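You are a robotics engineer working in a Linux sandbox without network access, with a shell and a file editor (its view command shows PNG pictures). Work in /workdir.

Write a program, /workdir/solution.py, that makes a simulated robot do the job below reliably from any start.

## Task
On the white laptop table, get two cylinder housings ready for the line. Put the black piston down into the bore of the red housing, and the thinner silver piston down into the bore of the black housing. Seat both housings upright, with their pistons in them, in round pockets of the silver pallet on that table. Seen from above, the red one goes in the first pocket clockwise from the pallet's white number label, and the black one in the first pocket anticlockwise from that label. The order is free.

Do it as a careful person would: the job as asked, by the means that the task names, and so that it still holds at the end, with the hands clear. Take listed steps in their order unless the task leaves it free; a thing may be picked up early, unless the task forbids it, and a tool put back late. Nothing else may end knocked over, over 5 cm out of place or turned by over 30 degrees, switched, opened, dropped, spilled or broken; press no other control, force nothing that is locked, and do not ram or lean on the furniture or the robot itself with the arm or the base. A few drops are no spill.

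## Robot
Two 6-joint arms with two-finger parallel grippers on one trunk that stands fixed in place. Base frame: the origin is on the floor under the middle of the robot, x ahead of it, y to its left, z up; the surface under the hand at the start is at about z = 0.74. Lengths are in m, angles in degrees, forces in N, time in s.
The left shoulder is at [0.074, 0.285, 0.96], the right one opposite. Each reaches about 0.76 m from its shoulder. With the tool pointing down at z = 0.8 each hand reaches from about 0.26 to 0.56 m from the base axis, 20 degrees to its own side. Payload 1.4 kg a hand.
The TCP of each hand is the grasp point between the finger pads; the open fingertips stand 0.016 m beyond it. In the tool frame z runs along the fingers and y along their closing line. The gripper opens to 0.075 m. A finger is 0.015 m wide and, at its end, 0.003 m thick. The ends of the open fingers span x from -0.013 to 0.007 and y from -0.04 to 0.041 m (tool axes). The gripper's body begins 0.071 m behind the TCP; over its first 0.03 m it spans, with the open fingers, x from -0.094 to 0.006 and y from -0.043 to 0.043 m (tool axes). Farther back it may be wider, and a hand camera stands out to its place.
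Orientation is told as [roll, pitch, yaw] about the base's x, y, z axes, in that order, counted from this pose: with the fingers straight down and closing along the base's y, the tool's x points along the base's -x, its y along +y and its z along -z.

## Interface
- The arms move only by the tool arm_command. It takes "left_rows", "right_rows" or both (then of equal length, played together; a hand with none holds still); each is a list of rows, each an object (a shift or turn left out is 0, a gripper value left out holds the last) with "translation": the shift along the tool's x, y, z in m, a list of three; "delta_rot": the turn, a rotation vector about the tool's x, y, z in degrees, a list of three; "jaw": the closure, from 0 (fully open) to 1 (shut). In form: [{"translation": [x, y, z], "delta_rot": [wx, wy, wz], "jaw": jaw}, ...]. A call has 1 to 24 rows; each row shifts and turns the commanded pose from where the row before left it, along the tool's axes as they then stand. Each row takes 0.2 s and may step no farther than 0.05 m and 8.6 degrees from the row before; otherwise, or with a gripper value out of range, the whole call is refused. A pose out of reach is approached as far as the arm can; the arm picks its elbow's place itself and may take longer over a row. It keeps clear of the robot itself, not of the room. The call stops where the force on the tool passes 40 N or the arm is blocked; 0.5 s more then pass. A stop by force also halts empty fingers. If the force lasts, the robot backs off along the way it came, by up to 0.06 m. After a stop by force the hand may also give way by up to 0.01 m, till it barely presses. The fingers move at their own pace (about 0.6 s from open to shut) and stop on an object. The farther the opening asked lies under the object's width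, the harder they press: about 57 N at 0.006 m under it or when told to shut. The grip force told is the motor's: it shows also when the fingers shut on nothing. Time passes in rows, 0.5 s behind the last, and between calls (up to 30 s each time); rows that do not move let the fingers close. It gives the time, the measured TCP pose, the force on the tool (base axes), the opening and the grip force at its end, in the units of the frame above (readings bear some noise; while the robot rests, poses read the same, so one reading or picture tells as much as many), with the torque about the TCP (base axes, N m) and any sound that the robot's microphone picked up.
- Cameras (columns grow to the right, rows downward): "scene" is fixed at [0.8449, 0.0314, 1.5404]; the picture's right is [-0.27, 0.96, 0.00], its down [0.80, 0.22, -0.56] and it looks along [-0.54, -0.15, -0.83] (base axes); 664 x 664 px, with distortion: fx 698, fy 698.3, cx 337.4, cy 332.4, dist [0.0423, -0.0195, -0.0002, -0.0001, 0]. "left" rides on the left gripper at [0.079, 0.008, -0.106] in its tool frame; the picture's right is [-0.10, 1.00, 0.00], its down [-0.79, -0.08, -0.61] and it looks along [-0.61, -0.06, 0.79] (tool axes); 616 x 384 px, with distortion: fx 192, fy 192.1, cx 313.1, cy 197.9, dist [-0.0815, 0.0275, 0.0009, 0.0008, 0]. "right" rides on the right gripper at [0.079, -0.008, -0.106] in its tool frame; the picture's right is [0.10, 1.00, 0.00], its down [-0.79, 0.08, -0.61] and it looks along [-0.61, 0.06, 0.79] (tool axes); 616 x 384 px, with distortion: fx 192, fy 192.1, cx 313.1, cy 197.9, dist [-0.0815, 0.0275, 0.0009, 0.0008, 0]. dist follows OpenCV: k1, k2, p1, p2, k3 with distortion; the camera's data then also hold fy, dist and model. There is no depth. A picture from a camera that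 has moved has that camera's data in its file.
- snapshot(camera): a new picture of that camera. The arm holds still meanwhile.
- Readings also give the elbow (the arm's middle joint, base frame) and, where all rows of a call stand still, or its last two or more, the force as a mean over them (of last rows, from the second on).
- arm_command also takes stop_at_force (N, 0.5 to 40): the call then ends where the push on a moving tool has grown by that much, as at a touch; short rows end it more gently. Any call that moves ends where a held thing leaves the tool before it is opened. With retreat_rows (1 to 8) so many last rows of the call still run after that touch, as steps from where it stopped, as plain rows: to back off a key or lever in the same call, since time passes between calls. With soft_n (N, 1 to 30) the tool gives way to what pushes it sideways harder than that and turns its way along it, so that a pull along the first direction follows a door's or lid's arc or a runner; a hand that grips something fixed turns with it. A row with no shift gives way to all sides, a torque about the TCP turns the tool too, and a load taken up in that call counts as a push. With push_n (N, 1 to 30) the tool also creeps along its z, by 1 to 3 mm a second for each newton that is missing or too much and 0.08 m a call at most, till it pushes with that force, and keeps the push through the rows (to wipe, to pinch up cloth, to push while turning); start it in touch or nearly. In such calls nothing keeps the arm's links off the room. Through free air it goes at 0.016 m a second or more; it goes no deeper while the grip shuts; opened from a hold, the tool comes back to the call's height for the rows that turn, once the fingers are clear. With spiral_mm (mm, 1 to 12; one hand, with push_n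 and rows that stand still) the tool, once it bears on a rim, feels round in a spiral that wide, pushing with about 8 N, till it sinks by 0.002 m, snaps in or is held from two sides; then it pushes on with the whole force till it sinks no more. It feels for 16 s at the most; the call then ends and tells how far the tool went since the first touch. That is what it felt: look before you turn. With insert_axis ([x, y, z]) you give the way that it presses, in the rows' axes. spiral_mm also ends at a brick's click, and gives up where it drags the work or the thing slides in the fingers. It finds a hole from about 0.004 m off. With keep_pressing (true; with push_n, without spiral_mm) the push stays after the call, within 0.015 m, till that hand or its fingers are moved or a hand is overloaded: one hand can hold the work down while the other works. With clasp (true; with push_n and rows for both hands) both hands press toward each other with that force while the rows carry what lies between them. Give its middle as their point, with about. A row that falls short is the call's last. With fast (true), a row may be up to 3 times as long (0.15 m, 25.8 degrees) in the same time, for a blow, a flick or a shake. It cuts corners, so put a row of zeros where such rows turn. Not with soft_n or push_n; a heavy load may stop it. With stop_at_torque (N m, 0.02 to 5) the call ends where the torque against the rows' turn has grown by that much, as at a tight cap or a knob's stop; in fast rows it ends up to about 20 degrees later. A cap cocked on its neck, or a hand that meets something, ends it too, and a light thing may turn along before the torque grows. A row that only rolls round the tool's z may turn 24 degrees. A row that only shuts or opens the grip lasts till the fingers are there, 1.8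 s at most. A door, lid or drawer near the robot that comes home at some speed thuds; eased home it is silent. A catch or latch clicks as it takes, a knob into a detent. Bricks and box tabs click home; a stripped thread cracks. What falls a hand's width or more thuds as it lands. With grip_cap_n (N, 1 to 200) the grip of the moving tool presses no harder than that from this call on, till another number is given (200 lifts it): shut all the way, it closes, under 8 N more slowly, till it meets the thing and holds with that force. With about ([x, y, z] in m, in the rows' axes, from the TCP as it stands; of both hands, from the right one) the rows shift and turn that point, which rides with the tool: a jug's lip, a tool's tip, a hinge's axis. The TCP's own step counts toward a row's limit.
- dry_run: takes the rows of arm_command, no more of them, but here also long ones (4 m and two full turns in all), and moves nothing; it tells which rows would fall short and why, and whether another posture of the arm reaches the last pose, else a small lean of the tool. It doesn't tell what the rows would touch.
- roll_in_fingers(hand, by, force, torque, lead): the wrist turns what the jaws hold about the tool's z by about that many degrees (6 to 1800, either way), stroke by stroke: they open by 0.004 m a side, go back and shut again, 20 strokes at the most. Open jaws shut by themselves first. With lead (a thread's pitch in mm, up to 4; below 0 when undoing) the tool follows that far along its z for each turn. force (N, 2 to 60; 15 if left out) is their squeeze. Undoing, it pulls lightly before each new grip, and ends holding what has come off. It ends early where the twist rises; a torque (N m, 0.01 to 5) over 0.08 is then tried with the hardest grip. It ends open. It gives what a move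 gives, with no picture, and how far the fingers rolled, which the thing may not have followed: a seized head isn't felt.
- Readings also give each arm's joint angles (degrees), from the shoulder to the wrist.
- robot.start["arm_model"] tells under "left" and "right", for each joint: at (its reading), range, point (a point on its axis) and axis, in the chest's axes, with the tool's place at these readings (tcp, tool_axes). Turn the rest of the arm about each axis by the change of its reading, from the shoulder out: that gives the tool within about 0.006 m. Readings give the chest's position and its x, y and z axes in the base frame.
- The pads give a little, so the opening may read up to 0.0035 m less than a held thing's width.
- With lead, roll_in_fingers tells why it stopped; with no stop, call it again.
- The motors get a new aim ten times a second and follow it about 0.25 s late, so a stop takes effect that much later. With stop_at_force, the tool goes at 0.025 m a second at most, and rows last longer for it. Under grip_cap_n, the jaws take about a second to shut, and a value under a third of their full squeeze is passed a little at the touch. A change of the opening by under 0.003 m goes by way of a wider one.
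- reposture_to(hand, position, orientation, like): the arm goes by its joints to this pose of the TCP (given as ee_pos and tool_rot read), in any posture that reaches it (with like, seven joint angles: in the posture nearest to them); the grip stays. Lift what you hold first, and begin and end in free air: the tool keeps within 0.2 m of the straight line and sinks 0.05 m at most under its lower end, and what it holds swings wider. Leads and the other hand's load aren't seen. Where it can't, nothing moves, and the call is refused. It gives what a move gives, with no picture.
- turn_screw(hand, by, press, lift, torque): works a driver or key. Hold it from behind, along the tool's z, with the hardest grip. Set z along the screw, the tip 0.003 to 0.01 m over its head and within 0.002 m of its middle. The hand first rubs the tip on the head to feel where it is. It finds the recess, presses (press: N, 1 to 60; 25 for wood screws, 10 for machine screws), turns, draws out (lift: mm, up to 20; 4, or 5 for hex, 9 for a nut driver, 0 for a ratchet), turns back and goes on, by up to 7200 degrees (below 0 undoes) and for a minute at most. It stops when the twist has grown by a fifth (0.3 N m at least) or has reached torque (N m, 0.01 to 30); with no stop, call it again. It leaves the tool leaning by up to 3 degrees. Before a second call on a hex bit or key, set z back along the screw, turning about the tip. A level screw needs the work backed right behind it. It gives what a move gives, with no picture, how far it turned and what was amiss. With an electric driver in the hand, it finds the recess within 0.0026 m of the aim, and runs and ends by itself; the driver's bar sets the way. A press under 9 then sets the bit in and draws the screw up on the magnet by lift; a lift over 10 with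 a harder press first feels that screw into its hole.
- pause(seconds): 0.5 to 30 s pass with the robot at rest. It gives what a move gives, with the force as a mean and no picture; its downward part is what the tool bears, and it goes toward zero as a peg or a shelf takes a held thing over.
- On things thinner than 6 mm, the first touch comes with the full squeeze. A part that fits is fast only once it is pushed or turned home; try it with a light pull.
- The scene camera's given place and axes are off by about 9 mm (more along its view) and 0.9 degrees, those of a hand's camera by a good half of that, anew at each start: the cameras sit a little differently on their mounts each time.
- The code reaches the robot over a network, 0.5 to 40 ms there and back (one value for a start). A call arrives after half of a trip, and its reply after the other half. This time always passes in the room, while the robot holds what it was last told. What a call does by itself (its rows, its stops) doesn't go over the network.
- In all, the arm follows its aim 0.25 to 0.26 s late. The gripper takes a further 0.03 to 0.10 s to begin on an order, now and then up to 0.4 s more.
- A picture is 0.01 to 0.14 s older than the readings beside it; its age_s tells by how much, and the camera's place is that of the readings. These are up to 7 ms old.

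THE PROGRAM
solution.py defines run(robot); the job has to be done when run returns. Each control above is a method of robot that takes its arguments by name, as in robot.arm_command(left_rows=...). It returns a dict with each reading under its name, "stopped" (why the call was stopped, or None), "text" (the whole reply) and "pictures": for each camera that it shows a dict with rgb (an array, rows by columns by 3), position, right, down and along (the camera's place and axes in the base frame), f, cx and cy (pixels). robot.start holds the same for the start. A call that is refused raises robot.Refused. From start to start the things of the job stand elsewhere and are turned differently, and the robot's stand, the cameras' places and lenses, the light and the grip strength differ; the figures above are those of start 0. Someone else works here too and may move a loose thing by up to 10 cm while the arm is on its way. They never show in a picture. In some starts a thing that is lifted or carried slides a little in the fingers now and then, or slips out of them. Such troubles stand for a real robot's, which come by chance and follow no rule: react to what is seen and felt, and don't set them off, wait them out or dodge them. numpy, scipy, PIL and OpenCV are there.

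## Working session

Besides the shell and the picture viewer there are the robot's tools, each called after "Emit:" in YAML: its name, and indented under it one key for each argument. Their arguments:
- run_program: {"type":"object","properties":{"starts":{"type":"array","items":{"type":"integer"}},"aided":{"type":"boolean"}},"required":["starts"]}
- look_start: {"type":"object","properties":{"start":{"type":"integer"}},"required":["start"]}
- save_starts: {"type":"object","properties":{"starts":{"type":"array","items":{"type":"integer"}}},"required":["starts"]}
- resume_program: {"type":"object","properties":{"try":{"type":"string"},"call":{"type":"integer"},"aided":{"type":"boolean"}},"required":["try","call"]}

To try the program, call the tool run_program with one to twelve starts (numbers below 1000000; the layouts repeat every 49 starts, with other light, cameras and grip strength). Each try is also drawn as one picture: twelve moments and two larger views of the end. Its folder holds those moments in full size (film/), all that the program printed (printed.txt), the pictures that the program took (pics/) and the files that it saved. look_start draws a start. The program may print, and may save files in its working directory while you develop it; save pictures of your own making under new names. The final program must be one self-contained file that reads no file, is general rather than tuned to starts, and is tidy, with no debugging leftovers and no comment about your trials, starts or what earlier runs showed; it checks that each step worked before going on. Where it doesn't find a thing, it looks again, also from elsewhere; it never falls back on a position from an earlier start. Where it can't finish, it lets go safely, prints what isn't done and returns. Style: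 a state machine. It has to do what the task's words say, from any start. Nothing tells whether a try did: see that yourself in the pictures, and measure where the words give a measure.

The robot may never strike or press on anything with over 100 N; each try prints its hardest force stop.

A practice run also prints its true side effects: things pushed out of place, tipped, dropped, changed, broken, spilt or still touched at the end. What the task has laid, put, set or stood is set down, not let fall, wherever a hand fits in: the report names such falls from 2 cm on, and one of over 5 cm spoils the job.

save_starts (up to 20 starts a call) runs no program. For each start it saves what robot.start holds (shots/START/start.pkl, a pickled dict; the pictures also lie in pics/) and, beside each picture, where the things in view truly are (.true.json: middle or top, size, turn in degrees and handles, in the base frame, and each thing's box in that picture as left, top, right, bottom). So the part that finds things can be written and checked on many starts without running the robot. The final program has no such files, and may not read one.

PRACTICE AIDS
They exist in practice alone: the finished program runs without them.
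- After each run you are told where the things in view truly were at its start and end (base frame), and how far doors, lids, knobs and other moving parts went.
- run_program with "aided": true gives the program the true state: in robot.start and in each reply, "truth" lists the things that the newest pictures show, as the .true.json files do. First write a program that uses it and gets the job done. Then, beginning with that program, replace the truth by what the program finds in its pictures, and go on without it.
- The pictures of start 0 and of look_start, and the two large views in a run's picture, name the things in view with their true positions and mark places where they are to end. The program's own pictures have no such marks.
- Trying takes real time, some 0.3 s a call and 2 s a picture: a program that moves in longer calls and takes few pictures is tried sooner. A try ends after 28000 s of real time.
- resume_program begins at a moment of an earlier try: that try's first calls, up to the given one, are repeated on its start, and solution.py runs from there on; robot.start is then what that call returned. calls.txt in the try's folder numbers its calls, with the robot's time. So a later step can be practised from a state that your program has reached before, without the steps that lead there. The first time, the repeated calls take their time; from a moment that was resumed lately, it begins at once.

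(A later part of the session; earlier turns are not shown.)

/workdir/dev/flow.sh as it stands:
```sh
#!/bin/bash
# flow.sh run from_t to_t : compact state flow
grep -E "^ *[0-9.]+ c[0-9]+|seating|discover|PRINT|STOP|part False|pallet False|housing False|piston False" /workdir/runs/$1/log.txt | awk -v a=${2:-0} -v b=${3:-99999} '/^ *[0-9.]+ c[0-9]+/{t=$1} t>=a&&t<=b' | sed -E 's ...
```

Emit:
run_program:
  starts: [491,495,498,499,502,505,507,514,521,526,529,534]
  aided: true

```text
start 491: the program ran to its end; ended at 228 s after 171 calls; force stops 0; side effects: none; picture: runs/050_start491/film.png
truly, at the start (base frame, m): large piston middle [0.627, -0.066, 0.752], turned -148.0 degrees; housing red top [0.588, -0.229, 0.743], turned -25.0 degrees; small piston middle [0.471, -0.239, 0.752], turned -112.0 degrees; housing black top [0.425, -0.1, 0.752], turned 135.0 degrees; large-bore housing middle [0.588, -0.229, 0.752], turned -35.0 degrees; fourth pocket of pallet 04 top [0.393, 0.079, 0.777], turned 83.0 degrees; small-bore housing middle [0.429, -0.102, 0.761], turned -125.0 degrees; second pocket of pallet 04 top [0.283, 0.092, 0.777], turned 83.0 degrees; carrier pallet middle [0.333, 0.052, 0.76], turned 83.0 degrees; network plug tab middle [0.308, -0.215, 0.765], turned to -0.0 degrees (shut 0.0, open 18.0); network plug middle [0.309, -0.214, 0.754], turned -137.0 degrees; network lead middle [0.482, -0.05, 0.746]; laptop middle [0.192, -0.378, 0.752], turned -137.0 degrees; laptop lid middle [0.323, -0.518, 0.869], turned to 125.1 degrees (shut 0.0, open 135.0); large-bore housing middle [0.481, -0.339, 0.752], turned 135.0 degrees; air pressure knob middle [0.751, 0.126, 0.943], turned to 180.0 degrees (shut 0.0, open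 240.0)
truly, at the end (base frame, m): large piston middle [0.392, 0.078, 0.792], turned -165.0 degrees; housing red top [0.392, 0.078, 0.78], turned 21.0 degrees; small piston middle [0.284, 0.093, 0.792], turned -37.0 degrees; housing black top [0.283, 0.092, 0.78], turned -158.0 degrees; large-bore housing middle [0.392, 0.078, 0.789], turned 11.0 degrees; fourth pocket of pallet 04 top [0.393, 0.079, 0.777], turned 83.0 degrees; small-bore housing middle [0.283, 0.092, 0.789], turned -64.0 degrees; second pocket of pallet 04 top [0.283, 0.092, 0.777], turned 83.0 degrees; laptop lid middle [0.33, -0.513, 0.865], turned to 127.9 degrees (shut 0.0, open 135.0); laptop middle [0.195, -0.371, 0.752], turned -137.0 degrees; network plug tab middle [0.31, -0.207, 0.765], turned to -0.0 degrees (shut 0.0, open 18.0); network plug middle [0.31, -0.207, 0.754], turned -137.0 degrees; charging lead middle [0.335, -0.617, 0.745]; large-bore housing middle [0.481, -0.339, 0.752], turned 135.0 degrees
truly, parts that move: network plug tab turns from 0 (shut) to 18 (open) degrees: -0 at the start, -0 to -0 on the way, -0 at the end; laptop lid turns from 0 (shut) to 135 (open) degrees: 125.1 at the start, 125.1 to 127.9 on the way, 127.9 at the end; air pressure knob turns from 0 (shut) to 240 (open) degrees: 180 at the start, 180 to 180 on the way, 180 at the end
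Done: both housings are in their pockets, each with its piston.

start 495: the program ran to its end; ended at 280 s after 174 calls; force stops 0; side effects: none; picture: runs/050_start495/film.png
truly, at the start (base frame, m): large piston middle [0.684, -0.165, 0.752], turned -119.0 degrees; housing red top [0.556, -0.327, 0.743], turned -42.0 degrees; small piston middle [0.484, -0.46, 0.752], turned 76.0 degrees; housing black top [0.487, -0.14, 0.753], turned 62.0 degrees; large-bore housing middle [0.556, -0.327, 0.752], turned -52.0 degrees; fourth pocket of pallet 04 top [0.293, -0.052, 0.777], turned -136.0 degrees; small-bore housing middle [0.485, -0.141, 0.762], turned 153.0 degrees; second pocket of pallet 04 top [0.37, -0.131, 0.777], turned -136.0 degrees; network plug tab middle [0.379, -0.285, 0.765], turned to -0.0 degrees (shut 0.0, open 18.0); network plug middle [0.379, -0.285, 0.754], turned -137.0 degrees; carrier pallet middle [0.356, -0.068, 0.76], turned -136.0 degrees; laptop middle [0.263, -0.448, 0.752], turned -137.0 degrees; laptop lid middle [0.394, -0.588, 0.869], turned to 125.2 degrees (shut 0.0, open 135.0); large-bore housing middle [0.552, -0.41, 0.752], turned 135.0 degrees; network lead middle [0.549, -0.12, 0.746]
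truly, at the end (base frame, m): large piston middle [0.293, -0.052, 0.792], turned -61.0 degrees; housing red top [0.293, -0.052, 0.78], turned 18.0 degrees; small piston middle [0.37, -0.131, 0.792], turned 52.0 degrees; housing black top [0.37, -0.131, 0.78], turned 49.0 degrees; large-bore housing middle [0.293, -0.052, 0.789], turned 8.0 degrees; fourth pocket of pallet 04 top [0.293, -0.051, 0.777], turned -136.0 degrees; small-bore housing middle [0.37, -0.131, 0.789], turned 143.0 degrees; second pocket of pallet 04 top [0.371, -0.131, 0.777], turned -136.0 degrees; laptop lid middle [0.395, -0.59, 0.867], turned to 126.7 degrees (shut 0.0, open 135.0); laptop middle [0.263, -0.448, 0.752], turned -137.0 degrees; network plug tab middle [0.379, -0.285, 0.765], turned to -0.0 degrees (shut 0.0, open 18.0); network plug middle [0.379, -0.285, 0.754], turned -137.0 degrees
truly, parts that move: network plug tab turns from 0 (shut) to 18 (open) degrees: -0 at the start, -0 to -0 on the way, -0 at the end; laptop lid turns from 0 (shut) to 135 (open) degrees: 125.2 at the start, 82 to 127.3 on the way, 126.7 at the end; air pressure knob turns from 0 (shut) to 240 (open) degrees: 180 at the start, 180 to 180 on the way, 180 at the end
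Done: both housings are in their pockets, each with its piston.

start 498: the program ran to its end; ended at 237 s after 158 calls; force stops 0; side effects: none; picture: runs/050_start498/film.png
truly, at the start (base frame, m): large piston middle [0.714, -0.096, 0.752], turned -177.0 degrees; housing red top [0.58, -0.279, 0.743], turned -59.0 degrees; small piston middle [0.524, -0.438, 0.752], turned 98.0 degrees; housing black top [0.444, -0.175, 0.743], turned -90.0 degrees; large-bore housing middle [0.58, -0.279, 0.752], turned -69.0 degrees; fourth pocket of pallet 04 top [0.426, -0.037, 0.777], turned 12.0 degrees; small-bore housing middle [0.444, -0.175, 0.752], turned 4.0 degrees; second pocket of pallet 04 top [0.402, 0.072, 0.777], turned 12.0 degrees; carrier pallet middle [0.381, 0.011, 0.76], turned 12.0 degrees; network plug tab middle [0.344, -0.25, 0.765], turned to -0.0 degrees (shut 0.0, open 18.0); network plug middle [0.344, -0.25, 0.754], turned -137.0 degrees; laptop middle [0.228, -0.413, 0.752], turned -137.0 degrees; network lead middle [0.514, -0.081, 0.745]; laptop lid middle [0.358, -0.553, 0.869], turned to 125.1 degrees (shut 0.0, open 135.0); large-bore housing middle [0.516, -0.375, 0.752], turned 135.0 degrees
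truly, at the end (base frame, m): large piston middle [0.426, -0.037, 0.792], turned -157.0 degrees; housing red top [0.426, -0.037, 0.78], turned -22.0 degrees; small piston middle [0.402, 0.071, 0.792], turned -177.0 degrees; housing black top [0.402, 0.071, 0.78], turned -24.0 degrees; large-bore housing middle [0.426, -0.037, 0.789], turned -32.0 degrees; fourth pocket of pallet 04 top [0.426, -0.037, 0.777], turned 12.0 degrees; small-bore housing middle [0.402, 0.071, 0.789], turned 70.0 degrees; second pocket of pallet 04 top [0.402, 0.072, 0.777], turned 12.0 degrees; laptop lid middle [0.358, -0.553, 0.869], turned to 125.1 degrees (shut 0.0, open 135.0); laptop middle [0.228, -0.413, 0.752], turned -137.0 degrees; network plug tab middle [0.344, -0.25, 0.765], turned to -0.0 degrees (shut 0.0, open 18.0); network plug middle [0.344, -0.25, 0.754], turned -137.0 degrees
truly, parts that move: network plug tab turns from 0 (shut) to 18 (open) degrees: -0 at the start, -0 to -0 on the way, -0 at the end; laptop lid turns from 0 (shut) to 135 (open) degrees: 125.1 at the start, 125.1 to 125.1 on the way, 125.1 at the end; air pressure knob turns from 0 (shut) to 240 (open) degrees: 180 at the start, 180 to 180 on the way, 180 at the end
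Done: both housings are in their pockets, each with its piston.

start 499: the program ran to its end; ended at 223 s after 143 calls; force stops 0; side effects: none; picture: runs/050_start499/film.png
truly, at the start (base frame, m): large piston middle [0.61, -0.204, 0.752], turned 57.0 degrees; housing red top [0.588, -0.293, 0.743], turned 112.0 degrees; small piston middle [0.51, -0.245, 0.752], turned -127.0 degrees; housing black top [0.357, -0.058, 0.743], turned -12.0 degrees; large-bore housing middle [0.588, -0.293, 0.752], turned 102.0 degrees; fourth pocket of pallet 04 top [0.293, 0.047, 0.777], turned 138.0 degrees; small-bore housing middle [0.357, -0.058, 0.752], turned 82.0 degrees; second pocket of pallet 04 top [0.219, -0.035, 0.777], turned 138.0 degrees; carrier pallet middle [0.281, -0.018, 0.76], turned 138.0 degrees; network plug tab middle [0.344, -0.25, 0.765], turned to -0.0 degrees (shut 0.0, open 18.0); network plug middle [0.344, -0.25, 0.754], turned -137.0 degrees; laptop middle [0.228, -0.413, 0.752], turned -137.0 degrees; laptop lid middle [0.358, -0.553, 0.869], turned to 125.1 degrees (shut 0.0, open 135.0); network lead middle [0.514, -0.081, 0.745]; large-bore housing middle [0.516, -0.375, 0.752], turned 135.0 degrees
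truly, at the end (base frame, m): large piston middle [0.293, 0.045, 0.792], turned 110.0 degrees; housing red top [0.293, 0.046, 0.78], turned 174.0 degrees; small piston middle [0.218, -0.036, 0.792], turned -27.0 degrees; housing black top [0.218, -0.036, 0.78], turned 40.0 degrees; large-bore housing middle [0.293, 0.046, 0.789], turned 164.0 degrees; fourth pocket of pallet 04 top [0.293, 0.047, 0.777], turned 138.0 degrees; small-bore housing middle [0.218, -0.036, 0.789], turned 134.0 degrees; second pocket of pallet 04 top [0.219, -0.035, 0.777], turned 138.0 degrees; laptop lid middle [0.358, -0.553, 0.869], turned to 125.1 degrees (shut 0.0, open 135.0); laptop middle [0.228, -0.413, 0.752], turned -137.0 degrees; network plug tab middle [0.344, -0.25, 0.765], turned to -0.0 degrees (shut 0.0, open 18.0); network plug middle [0.344, -0.25, 0.754], turned -137.0 degrees
truly, parts that move: network plug tab turns from 0 (shut) to 18 (open) degrees: -0 at the start, -0 to -0 on the way, -0 at the end; laptop lid turns from 0 (shut) to 135 (open) degrees: 125.1 at the start, 125.1 to 125.1 on the way, 125.1 at the end; air pressure knob turns from 0 (shut) to 240 (open) degrees: 180 at the start, 180 to 180 on the way, 180 at the end
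Done: both housings are in their pockets, each with its piston.

start 502: the program ran to its end; ended at 259 s after 169 calls; force stops 0; side effects: none; picture: runs/050_start502/film.png
truly, at the start (base frame, m): large piston middle [0.648, -0.264, 0.752], turned 23.0 degrees; housing red top [0.574, -0.338, 0.743], turned 12.0 degrees; small piston middle [0.561, -0.239, 0.752], turned 180.0 degrees; housing black top [0.459, -0.113, 0.76], turned -149.0 degrees; large-bore housing middle [0.574, -0.338, 0.752], turned 2.0 degrees; fourth pocket of pallet 04 top [0.414, 0.03, 0.777], turned 135.0 degrees; small-bore housing middle [0.464, -0.121, 0.76], turned -149.0 degrees; second pocket of pallet 04 top [0.335, -0.048, 0.777], turned 135.0 degrees; network plug tab middle [0.379, -0.285, 0.765], turned to -0.0 degrees (shut 0.0, open 18.0); network plug middle [0.379, -0.285, 0.754], turned -137.0 degrees; carrier pallet middle [0.398, -0.033, 0.76], turned 135.0 degrees; laptop middle [0.263, -0.448, 0.752], turned -137.0 degrees; large-bore housing middle [0.552, -0.41, 0.752], turned 135.0 degrees; laptop lid middle [0.394, -0.588, 0.869], turned to 125.1 degrees (shut 0.0, open 135.0); network lead middle [0.549, -0.116, 0.745]
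truly, at the end (base frame, m): large piston middle [0.414, 0.031, 0.792], turned 66.0 degrees; housing red top [0.414, 0.03, 0.78], turned 60.0 degrees; small piston middle [0.335, -0.049, 0.792], turned -143.0 degrees; housing black top [0.334, -0.049, 0.78], turned -113.0 degrees; large-bore housing middle [0.414, 0.03, 0.789], turned 50.0 degrees; fourth pocket of pallet 04 top [0.414, 0.03, 0.777], turned 135.0 degrees; small-bore housing middle [0.334, -0.049, 0.789], turned -19.0 degrees; second pocket of pallet 04 top [0.335, -0.048, 0.777], turned 135.0 degrees; laptop lid middle [0.394, -0.588, 0.869], turned to 125.2 degrees (shut 0.0, open 135.0); laptop middle [0.263, -0.448, 0.752], turned -137.0 degrees; network plug tab middle [0.379, -0.285, 0.765], turned to -0.0 degrees (shut 0.0, open 18.0); network plug middle [0.379, -0.285, 0.754], turned -137.0 degrees
truly, parts that move: network plug tab turns from 0 (shut) to 18 (open) degrees: -0 at the start, -0 to -0 on the way, -0 at the end; laptop lid turns from 0 (shut) to 135 (open) degrees: 125.1 at the start, 125.1 to 125.2 on the way, 125.2 at the end; air pressure knob turns from 0 (shut) to 240 (open) degrees: 180 at the start, 180 to 180 on the way, 180 at the end
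Done: both housings are in their pockets, each with its piston.

start 505: the program ran to its end; ended at 299 s after 181 calls; force stops 0; side effects: none; picture: runs/050_start505/film.png
truly, at the start (base frame, m): large piston middle [0.557, -0.174, 0.752], turned -127.0 degrees; housing red top [0.663, -0.219, 0.743], turned 17.0 degrees; small piston middle [0.597, -0.378, 0.752], turned 112.0 degrees; housing black top [0.377, -0.137, 0.76], turned -53.0 degrees; large-bore housing middle [0.663, -0.219, 0.752], turned 7.0 degrees; fourth pocket of pallet 04 top [0.479, 0.162, 0.777], turned 112.0 degrees; small-bore housing middle [0.385, -0.132, 0.76], turned -53.0 degrees; second pocket of pallet 04 top [0.376, 0.119, 0.777], turned 112.0 degrees; network plug tab middle [0.379, -0.215, 0.765], turned to -0.0 degrees (shut 0.0, open 18.0); network plug middle [0.379, -0.214, 0.754], turned -137.0 degrees; laptop middle [0.263, -0.378, 0.752], turned -137.0 degrees; carrier pallet middle [0.44, 0.109, 0.76], turned 112.0 degrees; large-bore housing middle [0.552, -0.339, 0.752], turned 135.0 degrees; laptop lid middle [0.394, -0.518, 0.869], turned to 125.1 degrees (shut 0.0, open 135.0); network lead middle [0.549, -0.046, 0.745]; paper sheet middle [0.792, -0.3, 0.74]
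truly, at the end (base frame, m): large piston middle [0.48, 0.159, 0.792], turned -96.0 degrees; housing red top [0.479, 0.16, 0.78], turned 62.0 degrees; small piston middle [0.378, 0.114, 0.792], turned -136.0 degrees; housing black top [0.378, 0.114, 0.78], turned 146.0 degrees; large-bore housing middle [0.479, 0.16, 0.789], turned 52.0 degrees; fourth pocket of pallet 04 top [0.48, 0.16, 0.777], turned 114.0 degrees; small-bore housing middle [0.378, 0.114, 0.789], turned -120.0 degrees; second pocket of pallet 04 top [0.379, 0.115, 0.777], turned 114.0 degrees; laptop lid middle [0.394, -0.518, 0.869], turned to 125.1 degrees (shut 0.0, open 135.0); laptop middle [0.263, -0.378, 0.752], turned -137.0 degrees; network plug tab middle [0.379, -0.215, 0.765], turned to -0.0 degrees (shut 0.0, open 18.0)
truly, parts that move: network plug tab turns from 0 (shut) to 18 (open) degrees: -0 at the start, -0 to -0 on the way, -0 at the end; laptop lid turns from 0 (shut) to 135 (open) degrees: 125.1 at the start, 125.1 to 125.1 on the way, 125.1 at the end; air pressure knob turns from 0 (shut) to 240 (open) degrees: 180 at the start, 180 to 180 on the way, 180 at the end
Done: both housings are in their pockets, each with its piston.

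start 507: the program ran to its end; ended at 336 s after 191 calls; force stops 0; side effects: none; picture: runs/050_start507/film.png
truly, at the start (base frame, m): large piston middle [0.618, -0.303, 0.752], turned 169.0 degrees; housing red top [0.524, -0.284, 0.743], turned 147.0 degrees; small piston middle [0.477, -0.419, 0.752], turned -40.0 degrees; housing black top [0.464, -0.256, 0.743], turned -4.0 degrees; large-bore housing middle [0.524, -0.284, 0.752], turned 137.0 degrees; fourth pocket of pallet 04 top [0.343, -0.027, 0.777], turned -93.0 degrees; small-bore housing middle [0.464, -0.256, 0.752], turned 90.0 degrees; second pocket of pallet 04 top [0.453, -0.033, 0.777], turned -93.0 degrees; carrier pallet middle [0.4, 0.004, 0.76], turned -93.0 degrees; network plug tab middle [0.344, -0.25, 0.765], turned to -0.0 degrees (shut 0.0, open 18.0); laptop middle [0.228, -0.413, 0.752], turned -137.0 degrees; laptop lid middle [0.358, -0.553, 0.869], turned to 125.1 degrees (shut 0.0, open 135.0); network plug middle [0.344, -0.25, 0.754], turned -137.0 degrees; network lead middle [0.514, -0.081, 0.745]; large-bore housing middle [0.516, -0.375, 0.752], turned 135.0 degrees
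truly, at the end (base frame, m): large piston middle [0.343, -0.028, 0.792], turned -143.0 degrees; housing red top [0.344, -0.027, 0.78], turned -170.0 degrees; small piston middle [0.456, -0.031, 0.792], turned -35.0 degrees; housing black top [0.456, -0.03, 0.78], turned 26.0 degrees; large-bore housing middle [0.344, -0.027, 0.789], turned 180.0 degrees; fourth pocket of pallet 04 top [0.345, -0.027, 0.777], turned -92.0 degrees; small-bore housing middle [0.456, -0.03, 0.789], turned 120.0 degrees; second pocket of pallet 04 top [0.456, -0.031, 0.777], turned -92.0 degrees; laptop lid middle [0.36, -0.555, 0.867], turned to 126.7 degrees (shut 0.0, open 135.0); laptop middle [0.228, -0.413, 0.752], turned -137.0 degrees; network plug tab middle [0.344, -0.25, 0.765], turned to -0.0 degrees (shut 0.0, open 18.0); network plug middle [0.344, -0.25, 0.754], turned -137.0 degrees
truly, parts that move: network plug tab turns from 0 (shut) to 18 (open) degrees: -0 at the start, -0 to -0 on the way, -0 at the end; laptop lid turns from 0 (shut) to 135 (open) degrees: 125.1 at the start, 81.6 to 126.7 on the way, 126.7 at the end; air pressure knob turns from 0 (shut) to 240 (open) degrees: 180 at the start, 180 to 180 on the way, 180 at the end
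Done: both housings are in their pockets, each with its piston.

start 514: the program ran to its end; ended at 473 s after 253 calls; force stops 1, the hardest at 40 N; side effects: piston black on the floor; picture: runs/050_start514/film.png
truly, at the start (base frame, m): large piston middle [0.741, -0.13, 0.752], turned -40.0 degrees; housing red top [0.561, -0.257, 0.743], turned -174.0 degrees; small piston middle [0.535, -0.322, 0.752], turned -43.0 degrees; housing black top [0.605, -0.325, 0.743], turned -173.0 degrees; large-bore housing middle [0.561, -0.257, 0.752], turned 176.0 degrees; fourth pocket of pallet 04 top [0.399, -0.168, 0.777], turned -43.0 degrees; small-bore housing middle [0.605, -0.325, 0.752], turned -79.0 degrees; second pocket of pallet 04 top [0.475, -0.087, 0.777], turned -43.0 degrees; carrier pallet middle [0.412, -0.104, 0.76], turned -43.0 degrees; network plug tab middle [0.379, -0.285, 0.765], turned to -0.0 degrees (shut 0.0, open 18.0); network plug middle [0.379, -0.285, 0.754], turned -137.0 degrees; laptop middle [0.263, -0.448, 0.752], turned -137.0 degrees; network lead middle [0.549, -0.116, 0.745]; laptop lid middle [0.394, -0.588, 0.869], turned to 125.1 degrees (shut 0.0, open 135.0); large-bore housing middle [0.552, -0.41, 0.752], turned 135.0 degrees
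truly, at the end (base frame, m): large piston middle [1.013, 0.308, 0.007], turned 162.0 degrees; housing red top [0.399, -0.167, 0.78], turned -156.0 degrees; small piston middle [0.475, -0.086, 0.792], turned -12.0 degrees; housing black top [0.475, -0.086, 0.78], turned -165.0 degrees; large-bore housing middle [0.399, -0.167, 0.789], turned -166.0 degrees; fourth pocket of pallet 04 top [0.399, -0.168, 0.777], turned -43.0 degrees; small-bore housing middle [0.475, -0.086, 0.789], turned -71.0 degrees; second pocket of pallet 04 top [0.475, -0.087, 0.777], turned -43.0 degrees; laptop lid middle [0.395, -0.59, 0.867], turned to 126.3 degrees (shut 0.0, open 135.0); laptop middle [0.263, -0.448, 0.752], turned -137.0 degrees; network plug tab middle [0.379, -0.285, 0.765], turned to -0.0 degrees (shut 0.0, open 18.0); network plug middle [0.379, -0.285, 0.754], turned -137.0 degrees
truly, parts that move: network plug tab turns from 0 (shut) to 18 (open) degrees: -0 at the start, -0 to -0 on the way, -0 at the end; laptop lid turns from 0 (shut) to 135 (open) degrees: 125.1 at the start, 79.9 to 126.3 on the way, 126.3 at the end; air pressure knob turns from 0 (shut) to 240 (open) degrees: 180 at the start, 180 to 180 on the way, 180 at the end
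grip: stopped in row 1 (right hand): the force on the tool passed its limit at 40 N (the readings are from after the stop); the commanded pose is now the measured one
Not done: the black piston is not in its place.

start 521: the program ran to its end; ended at 223 s after 146 calls; force stops 0; side effects: none; picture: runs/050_start521/film.png
truly, at the start (base frame, m): large piston middle [0.772, -0.161, 0.752], turned -14.0 degrees; housing red top [0.632, -0.321, 0.743], turned -161.0 degrees; small piston middle [0.506, -0.322, 0.752], turned 141.0 degrees; housing black top [0.497, -0.149, 0.755], turned -28.0 degrees; large-bore housing middle [0.632, -0.321, 0.752], turned -171.0 degrees; fourth pocket of pallet 04 top [0.463, -0.03, 0.777], turned -43.0 degrees; small-bore housing middle [0.493, -0.148, 0.764], turned 68.0 degrees; second pocket of pallet 04 top [0.539, 0.051, 0.777], turned -43.0 degrees; network plug tab middle [0.379, -0.285, 0.765], turned to -0.0 degrees (shut 0.0, open 18.0); network plug middle [0.379, -0.285, 0.754], turned -137.0 degrees; laptop middle [0.263, -0.448, 0.752], turned -137.0 degrees; carrier pallet middle [0.477, 0.034, 0.76], turned -43.0 degrees; large-bore housing middle [0.552, -0.41, 0.752], turned 135.0 degrees; laptop lid middle [0.394, -0.588, 0.869], turned to 125.2 degrees (shut 0.0, open 135.0); network lead middle [0.551, -0.12, 0.746]; charging lead middle [0.405, -0.689, 0.745]
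truly, at the end (base frame, m): large piston middle [0.47, -0.028, 0.792], turned 11.0 degrees; housing red top [0.47, -0.028, 0.78], turned -122.0 degrees; small piston middle [0.544, 0.056, 0.792], turned -136.0 degrees; housing black top [0.544, 0.056, 0.78], turned -57.0 degrees; large-bore housing middle [0.47, -0.028, 0.789], turned -132.0 degrees; fourth pocket of pallet 04 top [0.471, -0.027, 0.777], turned -41.0 degrees; small-bore housing middle [0.544, 0.056, 0.789], turned 37.0 degrees; second pocket of pallet 04 top [0.544, 0.056, 0.777], turned -41.0 degrees; laptop lid middle [0.394, -0.589, 0.868], turned to 125.3 degrees (shut 0.0, open 135.0); laptop middle [0.263, -0.448, 0.752], turned -137.0 degrees; network plug tab middle [0.379, -0.285, 0.765], turned to -0.0 degrees (shut 0.0, open 18.0); network plug middle [0.379, -0.285, 0.754], turned -137.0 degrees
truly, parts that move: network plug tab turns from 0 (shut) to 18 (open) degrees: -0 at the start, -0 to -0 on the way, -0 at the end; laptop lid turns from 0 (shut) to 135 (open) degrees: 125.2 at the start, 125.2 to 125.3 on the way, 125.3 at the end; air pressure knob turns from 0 (shut) to 240 (open) degrees: 180 at the start, 180 to 180 on the way, 180 at the end
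Done: both housings are in their pockets, each with its piston.

start 526: the program ran to its end; ended at 187 s after 132 calls; force stops 0; side effects: none; picture: runs/050_start526/film.png
truly, at the start (base frame, m): large piston middle [0.655, -0.207, 0.752], turned 73.0 degrees; housing red top [0.624, -0.284, 0.743], turned -128.0 degrees; small piston middle [0.555, -0.308, 0.752], turned 168.0 degrees; housing black top [0.418, -0.237, 0.744], turned 133.0 degrees; large-bore housing middle [0.624, -0.284, 0.752], turned -138.0 degrees; fourth pocket of pallet 04 top [0.339, -0.176, 0.777], turned -43.0 degrees; small-bore housing middle [0.418, -0.236, 0.754], turned -133.0 degrees; second pocket of pallet 04 top [0.415, -0.095, 0.777], turned -43.0 degrees; network plug tab middle [0.379, -0.285, 0.765], turned to -0.0 degrees (shut 0.0, open 18.0); network plug middle [0.379, -0.285, 0.754], turned -137.0 degrees; carrier pallet middle [0.352, -0.112, 0.76], turned -43.0 degrees; laptop middle [0.263, -0.448, 0.752], turned -137.0 degrees; laptop lid middle [0.394, -0.588, 0.869], turned to 125.1 degrees (shut 0.0, open 135.0); large-bore housing middle [0.552, -0.41, 0.752], turned 135.0 degrees; network lead middle [0.55, -0.117, 0.745]
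truly, at the end (base frame, m): large piston middle [0.34, -0.175, 0.792], turned 86.0 degrees; housing red top [0.34, -0.175, 0.78], turned -106.0 degrees; small piston middle [0.416, -0.094, 0.792], turned -156.0 degrees; housing black top [0.415, -0.094, 0.78], turned -144.0 degrees; large-bore housing middle [0.34, -0.175, 0.789], turned -116.0 degrees; fourth pocket of pallet 04 top [0.341, -0.175, 0.777], turned -43.0 degrees; small-bore housing middle [0.415, -0.094, 0.789], turned -50.0 degrees; second pocket of pallet 04 top [0.416, -0.093, 0.777], turned -43.0 degrees; laptop lid middle [0.394, -0.588, 0.869], turned to 125.2 degrees (shut 0.0, open 135.0); laptop middle [0.263, -0.448, 0.752], turned -137.0 degrees; network plug tab middle [0.379, -0.285, 0.765], turned to -0.0 degrees (shut 0.0, open 18.0); network plug middle [0.379, -0.285, 0.754], turned -137.0 degrees
truly, parts that move: network plug tab turns from 0 (shut) to 18 (open) degrees: -0 at the start, -0 to -0 on the way, -0 at the end; laptop lid turns from 0 (shut) to 135 (open) degrees: 125.1 at the start, 125.1 to 125.2 on the way, 125.2 at the end; air pressure knob turns from 0 (shut) to 240 (open) degrees: 180 at the start, 180 to 180 on the way, 180 at the end
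Done: both housings are in their pockets, each with its piston.

start 529: the program ran to its end; ended at 221 s after 156 calls; force stops 0; side effects: none; picture: runs/050_start529/film.png
truly, at the start (base frame, m): large piston middle [0.672, -0.223, 0.752], turned -2.0 degrees; housing red top [0.534, -0.227, 0.743], turned -63.0 degrees; small piston middle [0.511, -0.327, 0.752], turned -142.0 degrees; housing black top [0.369, -0.217, 0.743], turned 74.0 degrees; large-bore housing middle [0.534, -0.227, 0.752], turned -73.0 degrees; fourth pocket of pallet 04 top [0.385, 0.018, 0.777], turned 134.0 degrees; small-bore housing middle [0.369, -0.217, 0.752], turned 168.0 degrees; second pocket of pallet 04 top [0.304, -0.059, 0.777], turned 134.0 degrees; carrier pallet middle [0.368, -0.045, 0.76], turned 134.0 degrees; network plug tab middle [0.308, -0.285, 0.765], turned to -0.0 degrees (shut 0.0, open 18.0); network plug middle [0.309, -0.285, 0.754], turned -137.0 degrees; large-bore housing middle [0.481, -0.41, 0.752], turned 135.0 degrees; laptop lid middle [0.323, -0.588, 0.869], turned to 125.1 degrees (shut 0.0, open 135.0); laptop middle [0.192, -0.448, 0.752], turned -137.0 degrees; network lead middle [0.479, -0.116, 0.746]
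truly, at the end (base frame, m): large piston middle [0.385, 0.017, 0.792], turned 29.0 degrees; housing red top [0.386, 0.018, 0.78], turned -28.0 degrees; small piston middle [0.305, -0.058, 0.792], turned -42.0 degrees; housing black top [0.305, -0.058, 0.78], turned 16.0 degrees; large-bore housing middle [0.386, 0.018, 0.789], turned -38.0 degrees; fourth pocket of pallet 04 top [0.386, 0.019, 0.777], turned 133.0 degrees; small-bore housing middle [0.305, -0.058, 0.789], turned 110.0 degrees; second pocket of pallet 04 top [0.306, -0.057, 0.777], turned 133.0 degrees; laptop lid middle [0.323, -0.589, 0.868], turned to 125.2 degrees (shut 0.0, open 135.0); laptop middle [0.192, -0.448, 0.752], turned -137.0 degrees; network plug tab middle [0.308, -0.285, 0.765], turned to -0.0 degrees (shut 0.0, open 18.0); network plug middle [0.309, -0.285, 0.754], turned -137.0 degrees; large-bore housing middle [0.481, -0.41, 0.752], turned 135.0 degrees
truly, parts that move: network plug tab turns from 0 (shut) to 18 (open) degrees: -0 at the start, -0 to -0 on the way, -0 at the end; laptop lid turns from 0 (shut) to 135 (open) degrees: 125.1 at the start, 125.1 to 125.2 on the way, 125.2 at the end; air pressure knob turns from 0 (shut) to 240 (open) degrees: 180 at the start, 180 to 180 on the way, 180 at the end
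Done: both housings are in their pockets, each with its piston.

start 534: the program ran to its end; ended at 239 s after 158 calls; force stops 0; side effects: none; picture: runs/050_start534/film.png
truly, at the start (base frame, m): large piston middle [0.554, -0.272, 0.752], turned 47.0 degrees; housing red top [0.612, -0.131, 0.743], turned 105.0 degrees; small piston middle [0.511, -0.375, 0.752], turned 0.0 degrees; housing black top [0.4, -0.131, 0.75], turned -90.0 degrees; large-bore housing middle [0.612, -0.131, 0.752], turned 95.0 degrees; fourth pocket of pallet 04 top [0.456, 0.038, 0.777], turned 32.0 degrees; small-bore housing middle [0.4, -0.134, 0.759], turned 3.0 degrees; second pocket of pallet 04 top [0.398, 0.133, 0.777], turned 32.0 degrees; carrier pallet middle [0.397, 0.068, 0.76], turned 32.0 degrees; network plug tab middle [0.308, -0.215, 0.765], turned to -0.0 degrees (shut 0.0, open 18.0); network plug middle [0.309, -0.214, 0.754], turned -137.0 degrees; network lead middle [0.481, -0.049, 0.746]; laptop middle [0.192, -0.378, 0.752], turned -137.0 degrees; laptop lid middle [0.323, -0.518, 0.869], turned to 125.1 degrees (shut 0.0, open 135.0); large-bore housing middle [0.481, -0.339, 0.752], turned 135.0 degrees; air pressure knob middle [0.751, 0.126, 0.943], turned to 180.0 degrees (shut 0.0, open 240.0)
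truly, at the end (base frame, m): large piston middle [0.456, 0.038, 0.792], turned 73.0 degrees; housing red top [0.455, 0.038, 0.78], turned 129.0 degrees; small piston middle [0.397, 0.133, 0.792], turned 118.0 degrees; housing black top [0.397, 0.134, 0.78], turned 19.0 degrees; large-bore housing middle [0.455, 0.038, 0.789], turned 119.0 degrees; fourth pocket of pallet 04 top [0.456, 0.038, 0.777], turned 31.0 degrees; small-bore housing middle [0.397, 0.134, 0.789], turned 113.0 degrees; second pocket of pallet 04 top [0.398, 0.133, 0.777], turned 31.0 degrees; laptop lid middle [0.323, -0.518, 0.868], turned to 125.3 degrees (shut 0.0, open 135.0); laptop middle [0.192, -0.378, 0.752], turned -137.0 degrees; network plug tab middle [0.308, -0.215, 0.765], turned to -0.0 degrees (shut 0.0, open 18.0); network plug middle [0.309, -0.214, 0.754], turned -137.0 degrees; large-bore housing middle [0.481, -0.339, 0.752], turned 135.0 degrees
truly, parts that move: network plug tab turns from 0 (shut) to 18 (open) degrees: -0 at the start, -0 to -0 on the way, -0 at the end; laptop lid turns from 0 (shut) to 135 (open) degrees: 125.1 at the start, 125.1 to 125.3 on the way, 125.3 at the end; air pressure knob turns from 0 (shut) to 240 (open) degrees: 180 at the start, 180 to 180 on the way, 180 at the end
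Done: both housings are in their pockets, each with its piston.
```

```bash
cd /workdir; cp dev/bak/solution_clean_048.py solution.py; ls runs | tail -15; cd dev; ./flow.sh 050_start514 | head -150
```

```text
048_start322
048_start323
049_start38
050_start491
050_start495
050_start498
050_start499
050_start502
050_start505
050_start507
050_start514
050_start521
050_start526
050_start529
050_start534
0 survey None r|disc True [576.1 -230.2 740. ] 0|disc True [620.8 -297.2 740. ] 0|disc True [568.3 -382.3 740. ] 0|disc True [754.5 -101.2 740. ] 0|disc True [550.2 -295.8 740. ] 0|8 choose None r|8 calibrate bh r|29 choose bh r|29 approach bh r|part False |39 examine bh r|part False |40 search bh r|disc True [646.1 -216.1 740. ] 0|40 choose bh r|40 approach bh r|50 grip bh r|53 lift bh r|55 carry bh r|59 align bh r|60 land bh r|62 slide bh r|66 release bh r|69 inspect bh r|seating 0.51 TRUE [0. 1. 12.] t0|70 choose bh r|70 approach rh r|80 grip rh r|83 lift rh r|85 carry rh r|88 align rh r|99 land rh r|100 slide rh r|104 release rh r|107 inspect rh r|seating 0.45 TRUE [0. 1. 12.] t0|109 choose rh r|109 approach sp r|120 grip sp r|123 lift sp r|125 carry sp r|128 align sp r|132 land sp r|134 slide sp r|139 release sp r|142 inspect sp r|seating 0.59 TRUE [0. 1. 12.] t0|143 choose sp r|143 approach bp r|155 grip bp r|STOP/SOUND stopped in row 1 (right hand): the force on the tool passed its limit at 40 N (the readings are from after the stop); the commanded pose is now the measurone [] [12.1, 3.0, -2.4]|PRINT grip: stopped in row 1 (right hand): the force on the tool passed its limit at 40 N (the readings are from after the stop); the commanded pose is now the measurone|157 recover bp r|164 choose bp r|164 approach bp r|part False |168 search bp r|disc no|168 search bp r|disc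 no|171 search bp r|disc True [412.2 -140.3 802. ] 0|181 choose bp r|181 approach bp r|part False |191 search bp r|disc no|195 search bp r|disc no|203 search bp r|disc no|208 search bp r|disc no|216 search bp r|disc no|221 search bp r|disc no|226 search bp r|disc no|233 search bp r|disc no|241 search bp r|241 tip_lid bp r|241 choose bp r|241 sight_lid bp r|247 swing_lid bp r|269 sight_lid bp r|274 choose bp r|274 approach bp r|part False |282 search bp r|disc no|282 search bp r|disc no|287 search bp r|disc no|294 search bp r|disc no|304 search bp r|disc no|311 search bp r|disc no|315 search bp r|disc no|325 search bp r|disc no|331 search bp r|disc no|336 search bp r|disc no|343 search bp r|disc no|351 search bp r|disc no|351 search bp r|disc no|356 search bp r|disc True [412.2 -140.3 802. ] 0|363 choose bp r|363 approach bp r|part False |373 search bp r|disc no|376 search bp r|disc no|385 search bp r|disc no|388 search bp r|disc no|398 search bp r|disc no|404 search bp r|disc no|409 search bp r|disc no|416 search bp r|disc no|424 search bp r|disc no|424 search bp r|disc no|431 give_up bp r|431 choose bp r|431 inspect rh r|seating 0.68 TRUE [0. 1. 12.] t0|435 choose rh r|435 sight_lid None r|442 swing_lid None r|463 sight_lid None r|469 choose None r|469 finish None r|PRINT Not done: the bp is not in its place.|
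```

```bash
cd /workdir; wc -l dev/src/*.py
```

```text
   113 dev/src/00_head.py
    77 dev/src/10_kinematics.py
   193 dev/src/20_edges.py
   293 dev/src/30_shapes.py
   208 dev/src/40_arm.py
   173 dev/src/50_find.py
   130 dev/src/55_world.py
   416 dev/src/60_plan.py
   215 dev/src/65_watch.py
   619 dev/src/70_job.py
  2437 total
```

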